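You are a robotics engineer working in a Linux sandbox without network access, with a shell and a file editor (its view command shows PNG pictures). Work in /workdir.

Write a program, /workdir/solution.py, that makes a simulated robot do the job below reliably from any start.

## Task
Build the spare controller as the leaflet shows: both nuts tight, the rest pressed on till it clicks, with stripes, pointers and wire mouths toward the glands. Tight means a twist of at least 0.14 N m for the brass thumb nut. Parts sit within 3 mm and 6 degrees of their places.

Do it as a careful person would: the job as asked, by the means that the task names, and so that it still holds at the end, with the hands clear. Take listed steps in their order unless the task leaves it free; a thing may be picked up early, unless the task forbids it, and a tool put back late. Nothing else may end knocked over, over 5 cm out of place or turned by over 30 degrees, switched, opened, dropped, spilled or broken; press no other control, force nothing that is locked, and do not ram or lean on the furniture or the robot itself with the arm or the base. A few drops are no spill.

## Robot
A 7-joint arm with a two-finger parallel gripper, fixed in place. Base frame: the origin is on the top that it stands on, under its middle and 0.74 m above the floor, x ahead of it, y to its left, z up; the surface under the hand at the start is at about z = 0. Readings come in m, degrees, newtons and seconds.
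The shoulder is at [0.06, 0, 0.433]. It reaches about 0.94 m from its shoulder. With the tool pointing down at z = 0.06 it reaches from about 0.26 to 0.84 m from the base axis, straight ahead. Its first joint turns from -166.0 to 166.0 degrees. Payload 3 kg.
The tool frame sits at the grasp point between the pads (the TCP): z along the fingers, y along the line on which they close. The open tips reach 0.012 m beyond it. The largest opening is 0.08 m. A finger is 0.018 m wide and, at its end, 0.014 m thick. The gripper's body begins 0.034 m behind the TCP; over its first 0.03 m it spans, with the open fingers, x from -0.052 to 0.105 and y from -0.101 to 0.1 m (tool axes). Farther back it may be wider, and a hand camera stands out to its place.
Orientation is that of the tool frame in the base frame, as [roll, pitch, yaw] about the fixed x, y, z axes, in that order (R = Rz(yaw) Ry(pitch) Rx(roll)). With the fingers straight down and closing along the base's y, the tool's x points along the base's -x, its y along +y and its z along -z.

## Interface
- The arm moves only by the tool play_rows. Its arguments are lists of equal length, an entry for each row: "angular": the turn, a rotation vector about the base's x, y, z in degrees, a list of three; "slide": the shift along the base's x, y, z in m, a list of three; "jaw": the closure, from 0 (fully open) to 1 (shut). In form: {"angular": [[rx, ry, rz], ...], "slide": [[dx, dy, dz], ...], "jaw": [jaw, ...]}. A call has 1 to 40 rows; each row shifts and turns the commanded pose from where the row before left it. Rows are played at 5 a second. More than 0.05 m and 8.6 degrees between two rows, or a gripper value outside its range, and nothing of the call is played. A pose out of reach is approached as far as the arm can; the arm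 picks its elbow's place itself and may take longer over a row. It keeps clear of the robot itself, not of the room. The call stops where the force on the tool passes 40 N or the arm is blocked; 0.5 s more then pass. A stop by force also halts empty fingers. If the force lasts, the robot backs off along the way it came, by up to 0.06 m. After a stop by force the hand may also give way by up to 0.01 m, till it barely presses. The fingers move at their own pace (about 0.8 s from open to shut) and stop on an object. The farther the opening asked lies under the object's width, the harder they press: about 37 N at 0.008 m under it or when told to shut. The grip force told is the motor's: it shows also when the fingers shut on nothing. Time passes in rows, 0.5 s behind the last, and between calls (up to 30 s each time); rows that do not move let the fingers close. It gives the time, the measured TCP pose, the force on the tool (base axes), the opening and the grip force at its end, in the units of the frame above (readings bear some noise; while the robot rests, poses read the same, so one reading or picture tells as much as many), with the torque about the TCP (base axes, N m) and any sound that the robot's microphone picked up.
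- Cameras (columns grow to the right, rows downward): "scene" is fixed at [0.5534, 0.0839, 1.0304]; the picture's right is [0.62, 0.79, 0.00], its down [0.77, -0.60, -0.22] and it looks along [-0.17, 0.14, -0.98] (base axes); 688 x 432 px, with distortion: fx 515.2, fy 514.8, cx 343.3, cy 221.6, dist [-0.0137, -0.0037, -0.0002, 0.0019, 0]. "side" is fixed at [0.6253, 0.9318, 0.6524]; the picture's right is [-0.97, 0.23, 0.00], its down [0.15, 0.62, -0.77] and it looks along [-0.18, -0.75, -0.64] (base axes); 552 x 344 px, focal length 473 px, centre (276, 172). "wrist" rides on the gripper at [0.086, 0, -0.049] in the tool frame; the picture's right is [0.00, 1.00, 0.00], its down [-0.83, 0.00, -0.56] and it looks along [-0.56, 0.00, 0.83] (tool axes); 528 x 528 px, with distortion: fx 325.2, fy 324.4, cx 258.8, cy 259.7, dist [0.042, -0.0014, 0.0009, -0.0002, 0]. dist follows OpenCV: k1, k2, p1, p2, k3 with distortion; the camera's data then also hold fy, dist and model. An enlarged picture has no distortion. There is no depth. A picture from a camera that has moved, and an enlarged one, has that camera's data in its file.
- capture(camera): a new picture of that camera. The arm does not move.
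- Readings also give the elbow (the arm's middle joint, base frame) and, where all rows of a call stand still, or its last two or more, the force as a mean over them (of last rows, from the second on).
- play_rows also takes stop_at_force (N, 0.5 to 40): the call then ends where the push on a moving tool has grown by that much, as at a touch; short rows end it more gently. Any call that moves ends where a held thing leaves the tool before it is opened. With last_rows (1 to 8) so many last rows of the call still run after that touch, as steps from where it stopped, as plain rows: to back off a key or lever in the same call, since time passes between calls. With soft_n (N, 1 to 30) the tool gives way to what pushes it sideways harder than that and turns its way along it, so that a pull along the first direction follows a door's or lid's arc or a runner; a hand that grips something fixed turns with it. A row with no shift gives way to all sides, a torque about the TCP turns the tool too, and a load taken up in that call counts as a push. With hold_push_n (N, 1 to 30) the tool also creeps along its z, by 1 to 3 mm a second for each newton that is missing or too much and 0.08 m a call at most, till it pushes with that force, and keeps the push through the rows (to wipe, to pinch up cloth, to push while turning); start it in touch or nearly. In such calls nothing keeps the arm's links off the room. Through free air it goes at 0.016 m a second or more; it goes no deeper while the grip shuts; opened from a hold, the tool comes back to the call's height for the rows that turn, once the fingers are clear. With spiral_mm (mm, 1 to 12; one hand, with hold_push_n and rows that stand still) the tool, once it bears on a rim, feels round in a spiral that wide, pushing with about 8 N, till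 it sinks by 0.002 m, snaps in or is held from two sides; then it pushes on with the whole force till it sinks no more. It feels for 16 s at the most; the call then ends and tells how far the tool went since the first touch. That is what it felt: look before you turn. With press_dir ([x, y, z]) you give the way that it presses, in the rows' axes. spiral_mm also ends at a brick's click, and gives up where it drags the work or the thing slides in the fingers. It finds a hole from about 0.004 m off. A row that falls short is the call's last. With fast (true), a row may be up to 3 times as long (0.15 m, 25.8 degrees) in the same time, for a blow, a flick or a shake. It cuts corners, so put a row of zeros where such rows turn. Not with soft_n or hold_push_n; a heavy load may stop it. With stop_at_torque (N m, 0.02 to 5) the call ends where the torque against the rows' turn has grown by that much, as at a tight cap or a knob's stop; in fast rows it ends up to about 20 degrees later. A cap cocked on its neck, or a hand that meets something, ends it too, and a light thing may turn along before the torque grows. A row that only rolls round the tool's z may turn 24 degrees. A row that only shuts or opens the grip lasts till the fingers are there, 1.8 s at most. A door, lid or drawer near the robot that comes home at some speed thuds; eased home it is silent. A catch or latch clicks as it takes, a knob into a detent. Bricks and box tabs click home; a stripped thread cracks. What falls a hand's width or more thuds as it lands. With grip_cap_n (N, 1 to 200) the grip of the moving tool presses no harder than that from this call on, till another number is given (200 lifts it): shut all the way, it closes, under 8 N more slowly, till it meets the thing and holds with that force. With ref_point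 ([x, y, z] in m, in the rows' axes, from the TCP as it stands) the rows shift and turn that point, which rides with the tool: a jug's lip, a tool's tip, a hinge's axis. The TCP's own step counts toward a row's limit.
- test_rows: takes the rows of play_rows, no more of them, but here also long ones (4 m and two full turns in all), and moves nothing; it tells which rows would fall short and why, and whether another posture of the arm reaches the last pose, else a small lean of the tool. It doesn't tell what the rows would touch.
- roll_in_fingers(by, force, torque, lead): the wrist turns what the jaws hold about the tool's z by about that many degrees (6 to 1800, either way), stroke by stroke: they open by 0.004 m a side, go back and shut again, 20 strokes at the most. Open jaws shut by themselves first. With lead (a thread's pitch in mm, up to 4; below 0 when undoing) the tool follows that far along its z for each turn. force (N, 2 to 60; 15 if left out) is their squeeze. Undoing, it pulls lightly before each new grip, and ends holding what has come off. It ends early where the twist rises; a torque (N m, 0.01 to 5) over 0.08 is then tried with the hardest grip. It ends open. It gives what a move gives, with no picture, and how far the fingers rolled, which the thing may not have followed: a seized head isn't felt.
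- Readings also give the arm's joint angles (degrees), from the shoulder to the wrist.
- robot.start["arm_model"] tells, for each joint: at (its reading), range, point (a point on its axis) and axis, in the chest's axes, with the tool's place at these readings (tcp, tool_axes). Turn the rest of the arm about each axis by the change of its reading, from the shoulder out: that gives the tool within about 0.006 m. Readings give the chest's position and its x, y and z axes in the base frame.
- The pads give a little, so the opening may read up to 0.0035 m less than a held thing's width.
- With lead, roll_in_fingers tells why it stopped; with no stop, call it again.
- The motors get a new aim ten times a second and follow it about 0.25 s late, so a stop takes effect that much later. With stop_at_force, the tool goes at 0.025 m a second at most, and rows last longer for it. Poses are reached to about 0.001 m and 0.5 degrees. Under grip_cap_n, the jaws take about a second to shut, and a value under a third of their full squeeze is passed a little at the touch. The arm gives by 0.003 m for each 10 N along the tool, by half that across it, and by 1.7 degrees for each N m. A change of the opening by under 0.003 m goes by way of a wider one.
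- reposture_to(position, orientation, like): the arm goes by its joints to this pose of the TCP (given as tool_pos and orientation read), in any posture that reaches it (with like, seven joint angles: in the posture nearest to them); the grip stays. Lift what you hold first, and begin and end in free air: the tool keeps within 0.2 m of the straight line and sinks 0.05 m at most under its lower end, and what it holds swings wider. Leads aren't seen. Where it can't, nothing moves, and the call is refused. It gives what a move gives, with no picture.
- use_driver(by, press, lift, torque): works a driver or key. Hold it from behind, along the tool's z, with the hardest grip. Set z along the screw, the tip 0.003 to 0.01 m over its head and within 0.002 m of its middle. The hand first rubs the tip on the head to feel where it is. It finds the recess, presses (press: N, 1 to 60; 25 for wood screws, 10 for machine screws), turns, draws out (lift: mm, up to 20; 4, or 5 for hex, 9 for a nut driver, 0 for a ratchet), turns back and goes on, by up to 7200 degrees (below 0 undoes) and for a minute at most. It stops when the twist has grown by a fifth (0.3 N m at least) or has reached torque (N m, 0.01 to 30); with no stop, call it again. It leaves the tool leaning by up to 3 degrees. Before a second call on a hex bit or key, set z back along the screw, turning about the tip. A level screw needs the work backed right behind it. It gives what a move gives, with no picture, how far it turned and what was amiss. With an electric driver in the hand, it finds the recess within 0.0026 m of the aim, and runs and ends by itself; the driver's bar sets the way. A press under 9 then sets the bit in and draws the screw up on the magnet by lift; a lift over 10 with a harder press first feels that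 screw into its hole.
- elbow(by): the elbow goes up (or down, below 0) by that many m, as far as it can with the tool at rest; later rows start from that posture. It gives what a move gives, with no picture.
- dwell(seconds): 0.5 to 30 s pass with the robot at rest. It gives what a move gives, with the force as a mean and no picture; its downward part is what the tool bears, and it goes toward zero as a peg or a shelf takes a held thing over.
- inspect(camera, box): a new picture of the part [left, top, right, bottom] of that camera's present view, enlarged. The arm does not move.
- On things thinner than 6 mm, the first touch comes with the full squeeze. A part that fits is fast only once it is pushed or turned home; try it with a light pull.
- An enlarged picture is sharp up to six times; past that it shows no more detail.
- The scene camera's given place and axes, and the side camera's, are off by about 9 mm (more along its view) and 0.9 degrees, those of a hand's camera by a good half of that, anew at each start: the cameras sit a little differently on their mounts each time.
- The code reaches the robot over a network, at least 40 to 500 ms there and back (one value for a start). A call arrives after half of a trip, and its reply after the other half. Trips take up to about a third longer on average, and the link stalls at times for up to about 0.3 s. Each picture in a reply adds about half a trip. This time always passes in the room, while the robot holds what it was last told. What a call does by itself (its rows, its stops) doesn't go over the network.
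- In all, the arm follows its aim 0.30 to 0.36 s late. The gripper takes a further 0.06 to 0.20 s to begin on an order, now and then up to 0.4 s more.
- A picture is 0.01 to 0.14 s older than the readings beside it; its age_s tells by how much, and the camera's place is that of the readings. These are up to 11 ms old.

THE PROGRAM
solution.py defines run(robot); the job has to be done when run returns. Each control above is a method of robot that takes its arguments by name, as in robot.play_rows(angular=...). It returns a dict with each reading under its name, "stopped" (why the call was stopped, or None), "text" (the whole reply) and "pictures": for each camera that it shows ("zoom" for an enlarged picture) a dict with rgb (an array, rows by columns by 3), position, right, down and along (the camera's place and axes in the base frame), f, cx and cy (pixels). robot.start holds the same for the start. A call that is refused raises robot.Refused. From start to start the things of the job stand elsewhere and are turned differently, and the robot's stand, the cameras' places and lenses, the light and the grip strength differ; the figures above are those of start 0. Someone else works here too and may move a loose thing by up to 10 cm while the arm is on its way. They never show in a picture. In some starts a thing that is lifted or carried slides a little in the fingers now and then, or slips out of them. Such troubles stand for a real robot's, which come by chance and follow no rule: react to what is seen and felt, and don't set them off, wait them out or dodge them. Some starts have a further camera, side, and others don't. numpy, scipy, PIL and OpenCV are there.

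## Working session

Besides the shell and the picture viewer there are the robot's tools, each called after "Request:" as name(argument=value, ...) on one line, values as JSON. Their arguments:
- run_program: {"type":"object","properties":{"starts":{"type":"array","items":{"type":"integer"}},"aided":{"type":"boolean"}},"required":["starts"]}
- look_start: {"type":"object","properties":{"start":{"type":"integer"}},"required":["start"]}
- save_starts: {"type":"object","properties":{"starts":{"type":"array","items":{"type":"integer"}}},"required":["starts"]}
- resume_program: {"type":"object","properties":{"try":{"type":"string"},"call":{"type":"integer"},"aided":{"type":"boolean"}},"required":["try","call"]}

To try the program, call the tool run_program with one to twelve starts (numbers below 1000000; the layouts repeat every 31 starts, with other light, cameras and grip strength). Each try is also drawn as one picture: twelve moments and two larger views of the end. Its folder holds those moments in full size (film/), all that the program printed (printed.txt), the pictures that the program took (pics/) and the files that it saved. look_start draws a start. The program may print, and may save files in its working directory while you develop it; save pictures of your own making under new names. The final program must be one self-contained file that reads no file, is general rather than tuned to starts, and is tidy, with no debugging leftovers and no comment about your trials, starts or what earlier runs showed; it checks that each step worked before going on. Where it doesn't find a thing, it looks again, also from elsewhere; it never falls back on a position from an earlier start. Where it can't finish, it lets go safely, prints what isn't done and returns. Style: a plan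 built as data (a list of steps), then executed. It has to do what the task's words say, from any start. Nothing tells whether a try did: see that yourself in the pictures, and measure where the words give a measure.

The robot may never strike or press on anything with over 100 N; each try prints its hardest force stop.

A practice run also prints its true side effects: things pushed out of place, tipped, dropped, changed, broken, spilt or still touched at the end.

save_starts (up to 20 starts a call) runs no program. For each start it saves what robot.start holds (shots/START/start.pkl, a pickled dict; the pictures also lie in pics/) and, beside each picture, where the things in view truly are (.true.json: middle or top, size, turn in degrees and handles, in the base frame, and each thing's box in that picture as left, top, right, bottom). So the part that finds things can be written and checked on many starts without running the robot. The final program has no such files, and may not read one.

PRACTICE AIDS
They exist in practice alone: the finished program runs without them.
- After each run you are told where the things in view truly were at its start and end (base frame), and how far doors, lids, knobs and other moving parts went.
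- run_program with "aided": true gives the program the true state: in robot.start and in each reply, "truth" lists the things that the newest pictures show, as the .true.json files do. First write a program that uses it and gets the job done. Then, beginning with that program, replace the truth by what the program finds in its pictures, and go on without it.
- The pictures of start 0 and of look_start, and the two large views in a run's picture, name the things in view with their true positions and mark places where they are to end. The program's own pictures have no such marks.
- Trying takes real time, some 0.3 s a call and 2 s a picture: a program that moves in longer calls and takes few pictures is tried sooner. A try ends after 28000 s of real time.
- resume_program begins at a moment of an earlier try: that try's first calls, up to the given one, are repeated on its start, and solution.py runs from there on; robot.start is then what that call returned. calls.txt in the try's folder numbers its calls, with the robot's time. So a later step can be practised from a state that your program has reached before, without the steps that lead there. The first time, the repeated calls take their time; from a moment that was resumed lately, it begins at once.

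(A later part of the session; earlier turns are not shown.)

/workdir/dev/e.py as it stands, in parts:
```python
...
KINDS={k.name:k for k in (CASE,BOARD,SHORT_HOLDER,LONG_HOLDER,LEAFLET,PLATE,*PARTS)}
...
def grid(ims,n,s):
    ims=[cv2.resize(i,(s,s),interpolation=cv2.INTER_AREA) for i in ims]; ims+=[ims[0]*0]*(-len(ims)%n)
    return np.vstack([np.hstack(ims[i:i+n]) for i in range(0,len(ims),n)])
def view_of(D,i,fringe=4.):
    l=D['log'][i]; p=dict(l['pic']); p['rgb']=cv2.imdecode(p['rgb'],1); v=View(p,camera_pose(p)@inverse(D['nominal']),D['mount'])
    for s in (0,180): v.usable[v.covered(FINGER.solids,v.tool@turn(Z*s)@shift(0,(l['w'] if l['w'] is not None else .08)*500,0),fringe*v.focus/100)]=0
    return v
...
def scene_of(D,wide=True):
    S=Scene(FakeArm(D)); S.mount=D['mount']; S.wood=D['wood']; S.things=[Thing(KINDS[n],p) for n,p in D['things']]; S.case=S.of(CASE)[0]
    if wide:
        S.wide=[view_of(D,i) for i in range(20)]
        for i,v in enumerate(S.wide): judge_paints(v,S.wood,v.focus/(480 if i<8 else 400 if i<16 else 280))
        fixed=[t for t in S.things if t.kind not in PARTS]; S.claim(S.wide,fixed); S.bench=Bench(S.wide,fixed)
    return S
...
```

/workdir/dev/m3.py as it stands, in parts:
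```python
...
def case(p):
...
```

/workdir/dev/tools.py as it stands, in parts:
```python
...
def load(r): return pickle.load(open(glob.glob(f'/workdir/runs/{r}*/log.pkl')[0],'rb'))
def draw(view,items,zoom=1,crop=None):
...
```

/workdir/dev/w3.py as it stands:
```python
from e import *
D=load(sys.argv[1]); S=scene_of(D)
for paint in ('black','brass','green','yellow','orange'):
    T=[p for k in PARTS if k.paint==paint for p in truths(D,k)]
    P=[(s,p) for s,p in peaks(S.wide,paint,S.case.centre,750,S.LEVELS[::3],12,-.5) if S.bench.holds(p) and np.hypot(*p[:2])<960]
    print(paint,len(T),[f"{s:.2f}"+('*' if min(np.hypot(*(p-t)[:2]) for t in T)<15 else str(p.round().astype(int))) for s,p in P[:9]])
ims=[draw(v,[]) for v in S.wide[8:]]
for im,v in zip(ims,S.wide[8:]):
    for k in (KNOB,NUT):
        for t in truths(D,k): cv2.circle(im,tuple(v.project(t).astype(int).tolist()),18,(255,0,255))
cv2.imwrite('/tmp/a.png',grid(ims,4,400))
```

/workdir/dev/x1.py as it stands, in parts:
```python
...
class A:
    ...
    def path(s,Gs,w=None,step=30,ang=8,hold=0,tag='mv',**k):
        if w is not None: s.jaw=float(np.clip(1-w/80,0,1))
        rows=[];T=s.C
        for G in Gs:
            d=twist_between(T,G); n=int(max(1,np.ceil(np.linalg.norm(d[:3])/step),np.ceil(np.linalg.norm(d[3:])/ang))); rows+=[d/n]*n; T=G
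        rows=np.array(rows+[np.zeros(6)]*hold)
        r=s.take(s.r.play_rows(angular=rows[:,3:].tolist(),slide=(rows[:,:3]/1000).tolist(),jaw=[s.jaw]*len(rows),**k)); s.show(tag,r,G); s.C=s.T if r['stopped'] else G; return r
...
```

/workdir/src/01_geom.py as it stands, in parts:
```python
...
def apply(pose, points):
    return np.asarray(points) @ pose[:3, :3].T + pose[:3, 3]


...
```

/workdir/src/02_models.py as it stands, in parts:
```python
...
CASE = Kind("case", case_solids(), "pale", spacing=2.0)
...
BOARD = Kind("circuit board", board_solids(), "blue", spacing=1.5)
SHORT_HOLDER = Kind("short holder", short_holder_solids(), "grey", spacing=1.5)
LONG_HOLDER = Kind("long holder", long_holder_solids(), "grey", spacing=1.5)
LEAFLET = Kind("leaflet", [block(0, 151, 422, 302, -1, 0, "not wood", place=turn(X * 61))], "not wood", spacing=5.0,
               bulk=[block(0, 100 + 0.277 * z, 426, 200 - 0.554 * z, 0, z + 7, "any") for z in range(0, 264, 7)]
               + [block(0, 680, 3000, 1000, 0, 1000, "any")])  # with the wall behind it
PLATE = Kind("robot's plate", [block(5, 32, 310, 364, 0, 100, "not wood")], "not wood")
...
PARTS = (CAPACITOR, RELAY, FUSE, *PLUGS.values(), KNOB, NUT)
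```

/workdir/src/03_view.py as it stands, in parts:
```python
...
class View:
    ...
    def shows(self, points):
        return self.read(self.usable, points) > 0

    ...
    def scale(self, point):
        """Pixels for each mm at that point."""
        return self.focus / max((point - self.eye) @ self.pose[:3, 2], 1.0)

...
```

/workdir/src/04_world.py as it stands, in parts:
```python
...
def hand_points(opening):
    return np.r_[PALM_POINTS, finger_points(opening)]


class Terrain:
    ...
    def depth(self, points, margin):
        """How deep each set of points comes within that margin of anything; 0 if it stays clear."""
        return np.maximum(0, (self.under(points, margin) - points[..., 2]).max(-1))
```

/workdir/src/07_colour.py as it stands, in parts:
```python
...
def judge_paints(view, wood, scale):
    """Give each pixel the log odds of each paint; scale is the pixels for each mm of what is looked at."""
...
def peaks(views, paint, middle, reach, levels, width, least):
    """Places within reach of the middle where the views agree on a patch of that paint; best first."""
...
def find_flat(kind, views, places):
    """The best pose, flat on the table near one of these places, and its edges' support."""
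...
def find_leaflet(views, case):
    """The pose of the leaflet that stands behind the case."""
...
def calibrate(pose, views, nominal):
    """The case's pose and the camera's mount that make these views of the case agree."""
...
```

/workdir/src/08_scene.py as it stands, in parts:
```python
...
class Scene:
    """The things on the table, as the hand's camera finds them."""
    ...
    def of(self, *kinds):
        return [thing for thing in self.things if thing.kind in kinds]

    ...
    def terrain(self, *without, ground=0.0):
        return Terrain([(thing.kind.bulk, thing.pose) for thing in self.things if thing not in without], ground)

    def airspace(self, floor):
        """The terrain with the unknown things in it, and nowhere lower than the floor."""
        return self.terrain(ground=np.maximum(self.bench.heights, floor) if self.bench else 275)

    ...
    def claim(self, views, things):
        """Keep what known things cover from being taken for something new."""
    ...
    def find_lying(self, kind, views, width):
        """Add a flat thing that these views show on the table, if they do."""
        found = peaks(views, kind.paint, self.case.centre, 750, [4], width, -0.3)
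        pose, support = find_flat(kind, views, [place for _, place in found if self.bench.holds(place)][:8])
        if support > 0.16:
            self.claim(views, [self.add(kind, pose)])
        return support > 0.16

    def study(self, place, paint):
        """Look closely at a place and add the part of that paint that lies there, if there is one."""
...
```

Request:
run_program(starts=[75,76,77,78,79,80,81,82,83,84,85,86], aided=true)

```text
start 75: the program ran to its end; ended at 608 s after 116 calls; force stops 0; side effects: none; picture: runs/021_start75/film.png
truly, at the start (base frame, m): circuit board middle [0.702, 0.42, 0.013], turned 5.0 degrees; capacitor middle [0.632, 0.157, 0.02], turned 134.0 degrees; capacitor middle [0.368, 0.272, 0.011], turned 94.0 degrees; relay middle [0.578, 0.056, 0.009], turned -131.0 degrees; blade fuse middle [0.554, 0.038, 0.004], turned -39.0 degrees; two-way terminal plug middle [0.255, 0.141, 0.012], turned 102.0 degrees; three-way terminal plug middle [0.355, 0.18, 0.012], turned 31.0 degrees; four-way terminal plug middle [0.466, -0.125, 0.012], turned -139.0 degrees; control knob middle [0.428, 0.32, 0.009], turned 105.0 degrees; control knob middle [0.861, 0.177, 0.009], turned 179.0 degrees; brass thumb nut middle [0.653, 0.113, 0.01], turned 82.0 degrees; brass thumb nut middle [0.569, -0.01, 0.01], turned 27.0 degrees; leaflet middle [0.727, -0.035, 0.133], turned -135.0 degrees; short parts holder middle [0.424, -0.071, 0.007], turned -135.0 degrees; long parts holder middle [0.35, -0.025, 0.007], turned -135.0 degrees
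truly, at the end (base frame, m): circuit board middle [0.702, 0.42, 0.013], turned 5.0 degrees; capacitor middle [0.632, 0.157, 0.02], turned 134.0 degrees; capacitor middle [0.368, 0.272, 0.011], turned 94.0 degrees; relay middle [0.578, 0.056, 0.009], turned -131.0 degrees; blade fuse middle [0.554, 0.038, 0.004], turned -39.0 degrees; two-way terminal plug middle [0.255, 0.141, 0.012], turned 102.0 degrees; three-way terminal plug middle [0.355, 0.18, 0.012], turned 31.0 degrees; four-way terminal plug middle [0.466, -0.125, 0.012], turned -139.0 degrees; control knob middle [0.428, 0.32, 0.009], turned 105.0 degrees; control knob middle [0.861, 0.177, 0.009], turned 179.0 degrees; brass thumb nut middle [0.653, 0.113, 0.01], turned 82.0 degrees; brass thumb nut middle [0.569, -0.01, 0.01], turned 27.0 degrees; long parts holder middle [0.35, -0.025, 0.007], turned -135.0 degrees; short parts holder middle [0.424, -0.071, 0.007], turned -135.0 degrees
[45 121] calibrate 0.146 [-6.6  2.9  1.  -0.4 -0.4  0.1] -135.0
[71 341] study black [335. -40.  13.] ('knob', 'err [ -98.2 -364.4   -2.2] yaw 27 tilt 87/0') 1.27
[96 482] study yellow [554.  35.  13.] ('fuse', 'err [0.5 0.9 0.3] yaw -0 tilt 90/89') 0.66
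[116 607] missing [] 53 elbow 10

start 76: the program ran to its end; ended at 641 s after 122 calls; force stops 0; side effects: none; picture: runs/021_start76/film.png
truly, at the start (base frame, m): circuit board middle [0.225, 0.091, 0.013], turned -40.0 degrees; capacitor middle [0.554, -0.247, 0.011], turned -77.0 degrees; capacitor middle [0.77, -0.095, 0.011], turned -42.0 degrees; relay middle [0.59, 0.03, 0.009], turned -176.0 degrees; blade fuse middle [0.797, -0.271, 0.004], turned 166.0 degrees; two-way terminal plug middle [0.481, -0.239, 0.012], turned 154.0 degrees; three-way terminal plug middle [0.31, -0.144, 0.012], turned 50.0 degrees; four-way terminal plug middle [0.506, -0.017, 0.02], turned -167.0 degrees; control knob middle [0.453, -0.11, 0.009], turned -64.0 degrees; control knob middle [0.373, -0.072, 0.009], turned 89.0 degrees; brass thumb nut middle [0.286, 0.175, 0.01], turned -158.0 degrees; brass thumb nut middle [0.497, -0.201, 0.01], turned 159.0 degrees; leaflet middle [0.635, 0.197, 0.133], turned -45.0 degrees; short parts holder middle [0.706, -0.083, 0.007], turned -53.0 degrees; long parts holder middle [0.626, -0.18, 0.007], turned -45.0 degrees
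truly, at the end (base frame, m): circuit board middle [0.225, 0.091, 0.013], turned -40.0 degrees; capacitor middle [0.554, -0.247, 0.011], turned -77.0 degrees; capacitor middle [0.77, -0.095, 0.011], turned -42.0 degrees; relay middle [0.59, 0.03, 0.009], turned -176.0 degrees; blade fuse middle [0.797, -0.271, 0.004], turned 166.0 degrees; two-way terminal plug middle [0.481, -0.239, 0.012], turned 154.0 degrees; three-way terminal plug middle [0.31, -0.144, 0.012], turned 50.0 degrees; four-way terminal plug middle [0.506, -0.017, 0.02], turned -167.0 degrees; control knob middle [0.453, -0.11, 0.009], turned -64.0 degrees; control knob middle [0.373, -0.072, 0.009], turned 89.0 degrees; brass thumb nut middle [0.286, 0.175, 0.01], turned -158.0 degrees; brass thumb nut middle [0.497, -0.201, 0.01], turned 159.0 degrees; long parts holder middle [0.626, -0.18, 0.007], turned -45.0 degrees; short parts holder middle [0.706, -0.083, 0.007], turned -53.0 degrees; leaflet middle [0.635, 0.197, 0.133], turned -45.0 degrees
[42 131] calibrate 0.185 [ 4.1 -5.6 -2.9  0.  -0.3 -0. ] -44.9
[122 640] missing [] 53 elbow 13

start 77: the program ran to its end; ended at 695 s after 140 calls; force stops 0; side effects: none; picture: runs/021_start77/film.png
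truly, at the start (base frame, m): circuit board middle [0.659, 0.338, 0.013], turned -110.0 degrees; capacitor middle [0.648, 0.025, 0.011], turned -169.0 degrees; capacitor middle [0.444, 0.137, 0.011], turned 38.0 degrees; relay middle [0.384, -0.101, 0.009], turned -55.0 degrees; blade fuse middle [0.562, 0.126, 0.012], turned 32.0 degrees; two-way terminal plug middle [0.225, 0.042, 0.012], turned 40.0 degrees; three-way terminal plug middle [0.472, -0.242, 0.012], turned -67.0 degrees; four-way terminal plug middle [0.319, -0.072, 0.018], turned -122.0 degrees; control knob middle [0.5, 0.241, 0.009], turned -10.0 degrees; control knob middle [0.789, 0.173, 0.009], turned -180.0 degrees; brass thumb nut middle [0.27, 0.009, 0.01], turned 30.0 degrees; brass thumb nut middle [0.755, 0.233, 0.01], turned 179.0 degrees; short parts holder middle [0.413, -0.13, 0.007], turned -127.0 degrees; long parts holder middle [0.331, -0.028, 0.007], turned -133.0 degrees; leaflet middle [0.724, -0.12, 0.133], turned -136.0 degrees; pump casing middle [0.237, -0.357, 0.065], turned -135.0 degrees
truly, at the end (base frame, m): circuit board middle [0.659, 0.338, 0.013], turned -110.0 degrees; capacitor middle [0.648, 0.025, 0.011], turned -169.0 degrees; capacitor middle [0.444, 0.137, 0.011], turned 38.0 degrees; relay middle [0.384, -0.101, 0.009], turned -55.0 degrees; blade fuse middle [0.562, 0.126, 0.012], turned 32.0 degrees; two-way terminal plug middle [0.225, 0.042, 0.012], turned 40.0 degrees; three-way terminal plug middle [0.472, -0.242, 0.012], turned -67.0 degrees; four-way terminal plug middle [0.319, -0.072, 0.018], turned -122.0 degrees; control knob middle [0.5, 0.241, 0.009], turned -10.0 degrees; control knob middle [0.789, 0.173, 0.009], turned -180.0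 degrees; brass thumb nut middle [0.27, 0.009, 0.01], turned 30.0 degrees; brass thumb nut middle [0.755, 0.233, 0.01], turned 179.0 degrees; short parts holder middle [0.413, -0.13, 0.007], turned -127.0 degrees; leaflet middle [0.724, -0.12, 0.133], turned -136.0 degrees; long parts holder middle [0.331, -0.028, 0.007], turned -133.0 degrees; pump casing middle [0.237, -0.357, 0.065], turned -135.0 degrees
[42 127] calibrate 0.184 [ 1.2 -3.9  3.2  0.1 -0.1 -0.2] -135.1
[69 350] study black [  -2. -318.   22.] None 2.0
[75 383] study black [349.  -9.  13.] ('knob', 'err [-149.  -250.     1.4] yaw 147 tilt 89/0') 0.9
[113 588] study green [319. -72.  22.] ('3-way plug', 'err [-154.   170.5    2.6] yaw -55 tilt 0/0') 1.95
[126 651] study green [310. -84.  31.] None 2.04
[134 674] study green [ 559. -171.    4.] None 2.04
[140 694] study green [ 577. -159.    4.] None 2.04
[140 694] missing ['3-way plug', '4-way plug'] 65 elbow 7

start 78: the simulator could not run this start; take another

start 79: the program did not end by itself; ended at 33 s after 19 calls; force stops 0; side effects: none; picture: runs/021_start79/film.png
truly, at the start (base frame, m): circuit board middle [0.125, 0.358, 0.013], turned 15.0 degrees; capacitor middle [0.531, 0.214, 0.011], turned 114.0 degrees; capacitor middle [0.675, 0.228, 0.011], turned 126.0 degrees; relay middle [0.625, 0.367, 0.012], turned 177.0 degrees; blade fuse middle [0.618, 0.26, 0.004], turned -113.0 degrees; two-way terminal plug middle [0.483, 0.178, 0.012], turned -76.0 degrees; three-way terminal plug middle [0.47, 0.357, 0.02], turned -137.0 degrees; four-way terminal plug middle [0.752, 0.232, 0.012], turned 137.0 degrees; control knob middle [0.452, 0.446, 0.009], turned 33.0 degrees; control knob middle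 [0.383, 0.193, 0.009], turned -126.0 degrees; brass thumb nut middle [0.377, 0.438, 0.01], turned -136.0 degrees; brass thumb nut middle [0.464, 0.128, 0.01], turned -180.0 degrees; leaflet middle [0.482, 0.589, 0.133], turned 0.0 degrees; short parts holder middle [0.7, 0.4, 0.007], turned 0.0 degrees
truly, at the end (base frame, m): circuit board middle [0.125, 0.358, 0.013], turned 15.0 degrees; capacitor middle [0.531, 0.214, 0.011], turned 114.0 degrees; capacitor middle [0.675, 0.228, 0.011], turned 126.0 degrees; relay middle [0.625, 0.367, 0.012], turned 177.0 degrees; blade fuse middle [0.618, 0.26, 0.004], turned -113.0 degrees; two-way terminal plug middle [0.483, 0.178, 0.012], turned -76.0 degrees; three-way terminal plug middle [0.47, 0.357, 0.02], turned -137.0 degrees; four-way terminal plug middle [0.752, 0.232, 0.012], turned 137.0 degrees; control knob middle [0.452, 0.446, 0.009], turned 33.0 degrees; control knob middle [0.383, 0.193, 0.009], turned -126.0 degrees; brass thumb nut middle [0.377, 0.438, 0.01], turned -136.0 degrees; brass thumb nut middle [0.464, 0.128, 0.01], turned -180.0 degrees

start 80: the simulator could not run this start; take another

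start 81: the program ran to its end; ended at 624 s after 132 calls; force stops 0; side effects: none; picture: runs/021_start81/film.png
truly, at the start (base frame, m): circuit board middle [0.282, 0.024, 0.013], turned 115.0 degrees; capacitor middle [0.143, -0.508, 0.011], turned -32.0 degrees; capacitor middle [0.041, -0.629, 0.011], turned 84.0 degrees; relay middle [0.332, -0.767, 0.009], turned 164.0 degrees; blade fuse middle [0.114, -0.449, 0.004], turned -152.0 degrees; two-way terminal plug middle [0.404, -0.417, 0.012], turned 31.0 degrees; three-way terminal plug middle [0.126, -0.632, 0.012], turned 121.0 degrees; four-way terminal plug middle [0.46, -0.659, 0.012], turned -136.0 degrees; control knob middle [0.165, -0.357, 0.009], turned -152.0 degrees; control knob middle [0.298, -0.201, 0.009], turned -43.0 degrees; brass thumb nut middle [0.364, -0.386, 0.01], turned -142.0 degrees; brass thumb nut middle [0.359, -0.159, 0.01], turned -46.0 degrees; long parts holder middle [0.265, -0.62, 0.007], turned -90.0 degrees
truly, at the end (base frame, m): circuit board middle [0.282, 0.024, 0.013], turned 115.0 degrees; capacitor middle [0.143, -0.508, 0.011], turned -32.0 degrees; capacitor middle [0.041, -0.629, 0.011], turned 84.0 degrees; relay middle [0.332, -0.767, 0.009], turned 164.0 degrees; blade fuse middle [0.114, -0.449, 0.004], turned -152.0 degrees; two-way terminal plug middle [0.404, -0.417, 0.012], turned 31.0 degrees; three-way terminal plug middle [0.126, -0.632, 0.012], turned 121.0 degrees; four-way terminal plug middle [0.46, -0.659, 0.012], turned -136.0 degrees; control knob middle [0.165, -0.357, 0.009], turned -152.0 degrees; control knob middle [0.298, -0.201, 0.009], turned -43.0 degrees; brass thumb nut middle [0.364, -0.386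, 0.01], turned -142.0 degrees; brass thumb nut middle [0.359, -0.159, 0.01], turned -46.0 degrees; long parts holder middle [0.265, -0.62, 0.007], turned -90.0 degrees; short parts holder middle [0.35, -0.6, 0.007], turned -90.0 degrees; impeller middle [0.265, -0.87, 0.009], turned -58.0 degrees
[20 34] flat case 0.07
[50 129] calibrate 0.166 [-6.1 -0.9  7.7  0.   0.4 -0.2] -89.9
[75 324] study black [-195. -798.   13.] None 1.39
[81 349] study black [-183. -774.   40.] None 1.39
[132 623] missing [] 59 elbow 13

start 82: the simulator could not run this start; take another

start 83: the program did not end by itself; ended at 112 s after 42 calls; force stops 0; side effects: none; picture: runs/021_start83/film.png
truly, at the start (base frame, m): circuit board middle [0.742, 0.459, 0.013], turned -107.0 degrees; capacitor middle [0.376, 0.065, 0.011], turned -121.0 degrees; capacitor middle [0.624, 0.17, 0.019], turned 155.0 degrees; relay middle [0.671, 0.105, 0.009], turned 60.0 degrees; blade fuse middle [0.447, 0.014, 0.006], turned -136.0 degrees; two-way terminal plug middle [0.575, -0.11, 0.012], turned -76.0 degrees; three-way terminal plug middle [0.379, 0.119, 0.012], turned -118.0 degrees; four-way terminal plug middle [0.457, 0.28, 0.012], turned 22.0 degrees; control knob middle [0.456, 0.405, 0.009], turned 83.0 degrees; control knob middle [0.577, 0.354, 0.009], turned 149.0 degrees; brass thumb nut middle [0.414, 0.16, 0.01], turned -161.0 degrees; brass thumb nut middle [0.367, 0.178, 0.01], turned 122.0 degrees
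truly, at the end (base frame, m): circuit board middle [0.742, 0.459, 0.013], turned -107.0 degrees; capacitor middle [0.376, 0.065, 0.011], turned -121.0 degrees; capacitor middle [0.624, 0.17, 0.019], turned 155.0 degrees; relay middle [0.671, 0.105, 0.009], turned 60.0 degrees; blade fuse middle [0.447, 0.014, 0.006], turned -136.0 degrees; two-way terminal plug middle [0.575, -0.11, 0.012], turned -76.0 degrees; three-way terminal plug middle [0.379, 0.119, 0.012], turned -118.0 degrees; four-way terminal plug middle [0.457, 0.28, 0.012], turned 22.0 degrees; control knob middle [0.456, 0.405, 0.009], turned 83.0 degrees; control knob middle [0.577, 0.354, 0.009], turned 149.0 degrees; brass thumb nut middle [0.414, 0.16, 0.01], turned -161.0 degrees; brass thumb nut middle [0.367, 0.178, 0.01], turned 122.0 degrees; long parts holder middle [0.427, 0.042, 0.007], turned -137.0 degrees; short parts holder middle [0.495, 0.0, 0.007], turned -135.0 degrees; leaflet middle [0.778, 0.037, 0.133], turned -140.0 degrees

start 84: the simulator could not run this start; take another

start 85: the simulator could not run this start; take another

start 86: the program ran to its end; ended at 594 s after 115 calls; force stops 0; side effects: none; picture: runs/021_start86/film.png
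truly, at the start (base frame, m): circuit board middle [0.712, 0.358, 0.013], turned 176.0 degrees; capacitor middle [0.552, -0.029, 0.011], turned -83.0 degrees; capacitor middle [0.388, 0.221, 0.011], turned -125.0 degrees; relay middle [0.636, 0.076, 0.009], turned -167.0 degrees; blade fuse middle [0.325, 0.168, 0.004], turned -49.0 degrees; two-way terminal plug middle [0.322, 0.029, 0.012], turned 89.0 degrees; three-way terminal plug middle [0.551, 0.183, 0.02], turned 12.0 degrees; four-way terminal plug middle [0.322, -0.142, 0.012], turned 61.0 degrees; control knob middle [0.727, 0.155, 0.009], turned -75.0 degrees; control knob middle [0.561, 0.312, 0.009], turned -94.0 degrees; brass thumb nut middle [0.49, 0.365, 0.01], turned -86.0 degrees; brass thumb nut middle [0.45, 0.304, 0.01], turned -122.0 degrees; leaflet middle [0.718, -0.046, 0.133], turned -137.0 degrees; long parts holder middle [0.35, -0.025, 0.007], turned -135.0 degrees; short parts holder middle [0.424, -0.071, 0.007], turned -135.0 degrees
truly, at the end (base frame, m): circuit board middle [0.712, 0.358, 0.013], turned 176.0 degrees; capacitor middle [0.552, -0.029, 0.011], turned -83.0 degrees; capacitor middle [0.388, 0.221, 0.011], turned -125.0 degrees; relay middle [0.636, 0.076, 0.009], turned -167.0 degrees; blade fuse middle [0.325, 0.168, 0.004], turned -49.0 degrees; two-way terminal plug middle [0.322, 0.029, 0.012], turned 89.0 degrees; three-way terminal plug middle [0.551, 0.183, 0.02], turned 12.0 degrees; four-way terminal plug middle [0.322, -0.142, 0.012], turned 61.0 degrees; control knob middle [0.727, 0.155, 0.009], turned -75.0 degrees; control knob middle [0.561, 0.312, 0.009], turned -94.0 degrees; brass thumb nut middle [0.49, 0.365, 0.01], turned -86.0 degrees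; brass thumb nut middle [0.45, 0.304, 0.01], turned -122.0 degrees; long parts holder middle [0.35, -0.025, 0.007], turned -135.0 degrees; short parts holder middle [0.424, -0.071, 0.007], turned -135.0 degrees; leaflet middle [0.718, -0.046, 0.133], turned -137.0 degrees; impeller middle [0.173, -0.202, 0.009], turned -103.0 degrees
[43 125] calibrate 0.181 [-3.4 -0.4 -5.9 -0.2 -0.4 -0.1] -134.9
[115 593] missing [] 53 elbow 9
```

```bash
cd /workdir; free -m; cat /sys/fs/cgroup/memory.max /sys/fs/cgroup/memory.peak /sys/fs/cgroup/memory.events 2>/dev/null; for s in 78 79 83; do ls runs/021_start$s 2>/dev/null | tr '\n' ' '; tail -3 runs/021_start$s/printed.txt; tail -2 runs/021_start$s/calls.txt | cut -c1-200; done; cat > /tmp/m.py <<'E'
import sys; sys.path.insert(0,'/workdir/dev')
from e import *
import resource
D=load('021_start77'); print(resource.getrusage(0).ru_maxrss//1024); S=scene_of(D); print(resource.getrusage(0).ru_maxrss//1024,S.wide[0].paint_odds.dtype,S.wide[0].paint_odds.nbytes//2**20)
find_leaflet(S.wide,S.case.pose); print(resource.getrusage(0).ru_maxrss//1024,len(S.wide[3].blurs))
E
python /tmp/m.py; du -sh runs
```

```text
               total        used        free      shared  buff/cache   available
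Mem:            3987         392        3468          13         373        3594
Swap:              0           0           0
pics printed.txt solution.py calls.txt film film.png pics printed.txt solution.py 18 33.0 s elbow
19 33.0 s capture
calls.txt film film.png pics printed.txt solution.py 41 112.1 s play_rows
42 112.2 s inspect
117
640 float32 15
640 1
1.4G	runstail: cannot open 'runs/021_start78/calls.txt' for reading: No such file or directory
```

```bash
cd /workdir; cat > dev/w5.py <<'E'
from e import *
import cProfile,pstats
D=load('021_start77'); pr=cProfile.Profile(); pr.enable()
T=[time.time()]
def lap(n): T.append(time.time()); print(n,round(T[-1]-T[-2],1),end='; ')
S=scene_of(D); lap('views')
find_flat(CASE,S.wide[:8],[p for _,p in peaks(S.wide[:8],'pale',(300,0),700,[10],80,.5)][:12]); lap('case')
find_leaflet(S.wide,S.case.pose); lap('leaflet')
calibrate(S.case.pose,S.wide[16:]+[v for v in S.wide if v.shows(S.case.centre)][:4],D['nominal']); lap('calib')
for v in S.wide: v.pose=v.tool@S.mount; judge_paints(v,S.wood,v.focus/v.range)
lap('judge')
S.things=S.of(PLATE,CASE,LEAFLET); S.claim(S.wide,S.things); lap('claim')
for k,w in ((BOARD,70),(LONG_HOLDER,40),(SHORT_HOLDER,40)): S.find_lying(k,S.wide,w); lap(k.name)
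peaks(S.wide,'black',S.case.centre,750,S.LEVELS[::3],12,-.2); lap('peaks')
i=[20]
def look(place,*a,**k):
    V=[view_of(D,j) for j in range(i[0],i[0]+3)]; i[0]+=3
    for v in V: judge_paints(v,S.wood,v.scale(place))
    return V
S.look=look
for n,p in [(n,p) for n,p in D['things'] if KINDS[n] in PARTS][:2]: S.study(apply(p,KINDS[n].centre),'black'); lap('study')
S.arm.points=lambda: hand_points(80); S.go=lambda *a: S.airspace(130).depth(hand_points(80),10)+S.terrain().depth(hand_points(80),10); S.picture=lambda *a:0
Scene.look(S,S.case.centre,3,250,130); lap('look')
pr.disable(); print(); pstats.Stats(pr).sort_stats('tottime').print_stats(12)
E
export OMP_NUM_THREADS=1 OPENBLAS_NUM_THREADS=1; python dev/w5.py | cut -c1-150 | grep -v '^$'
```

```text
views 11.2; case 9.2; leaflet 7.9; calib 5.2; judge 6.9; claim 0.1; circuit board 11.5; long holder 13.7; short holder 11.2; peaks 1.3; study 9.2; stu
         3127777 function calls (3127708 primitive calls) in 95.218 seconds
   Ordered by: internal time
   List reduced from 478 to 12 due to restriction <12>
   ncalls  tottime  percall  cumtime  percall filename:lineno(function)
      868   21.886    0.025   40.191    0.046 /workdir/src/07_colour.py:64(paint_scores)
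   145061   14.677    0.000   14.677    0.000 {method 'reduce' of 'numpy.ufunc' objects}
     2026   12.462    0.006   25.189    0.012 /workdir/src/01_geom.py:143(hides)
       46   11.571    0.252   17.005    0.370 /workdir/src/07_colour.py:39(judge_paints)
    12332    3.811    0.000    3.837    0.000 /workdir/src/03_view.py:34(project)
     5823    2.108    0.000    2.108    0.000 {built-in method numpy._core._multiarray_umath.c_einsum}
     1213    1.608    0.001   23.224    0.019 /workdir/src/03_view.py:86(__init__)
       65    1.296    0.020   28.148    0.433 /workdir/src/03_view.py:129(fit_edges)
      873    1.226    0.001    1.229    0.001 /workdir/src/04_world.py:26(carried)
```

```bash
cd /workdir; cat > dev/w6.py <<'E'
from e import *
ims=[]
for spec in sys.argv[1:]:
    r,n=spec.split(':'); D=load(r); I=[i for i,l in enumerate(D['log']) if l['n']<=int(n)][-3:]
    ims+=[draw(view_of(D,i),[(KINDS[k].shape,p) for k,p in D['things'] if KINDS[k] not in (LEAFLET,PLATE)]) for i in I]
cv2.imwrite('/tmp/a.png',grid(ims,6,300))
E
python dev/w6.py 021_start75:71 021_start77:75 021_start77:113 021_start75:96; python dev/w3.py 021_start75 >/tmp/o; head -1 /tmp/o; python dev/w6.py 021_start75:71 021_start77:75 021_start77:113 021_start75:96
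```

```text
black 4 ['1.74*', '1.71*', '0.84*', '0.80*', '0.75[368  -7  13]', '0.74[335 -40  13]', '0.73[-157 -445   49]', '0.73[-205 -514   49]', '0.67[-136  884    4]']
```

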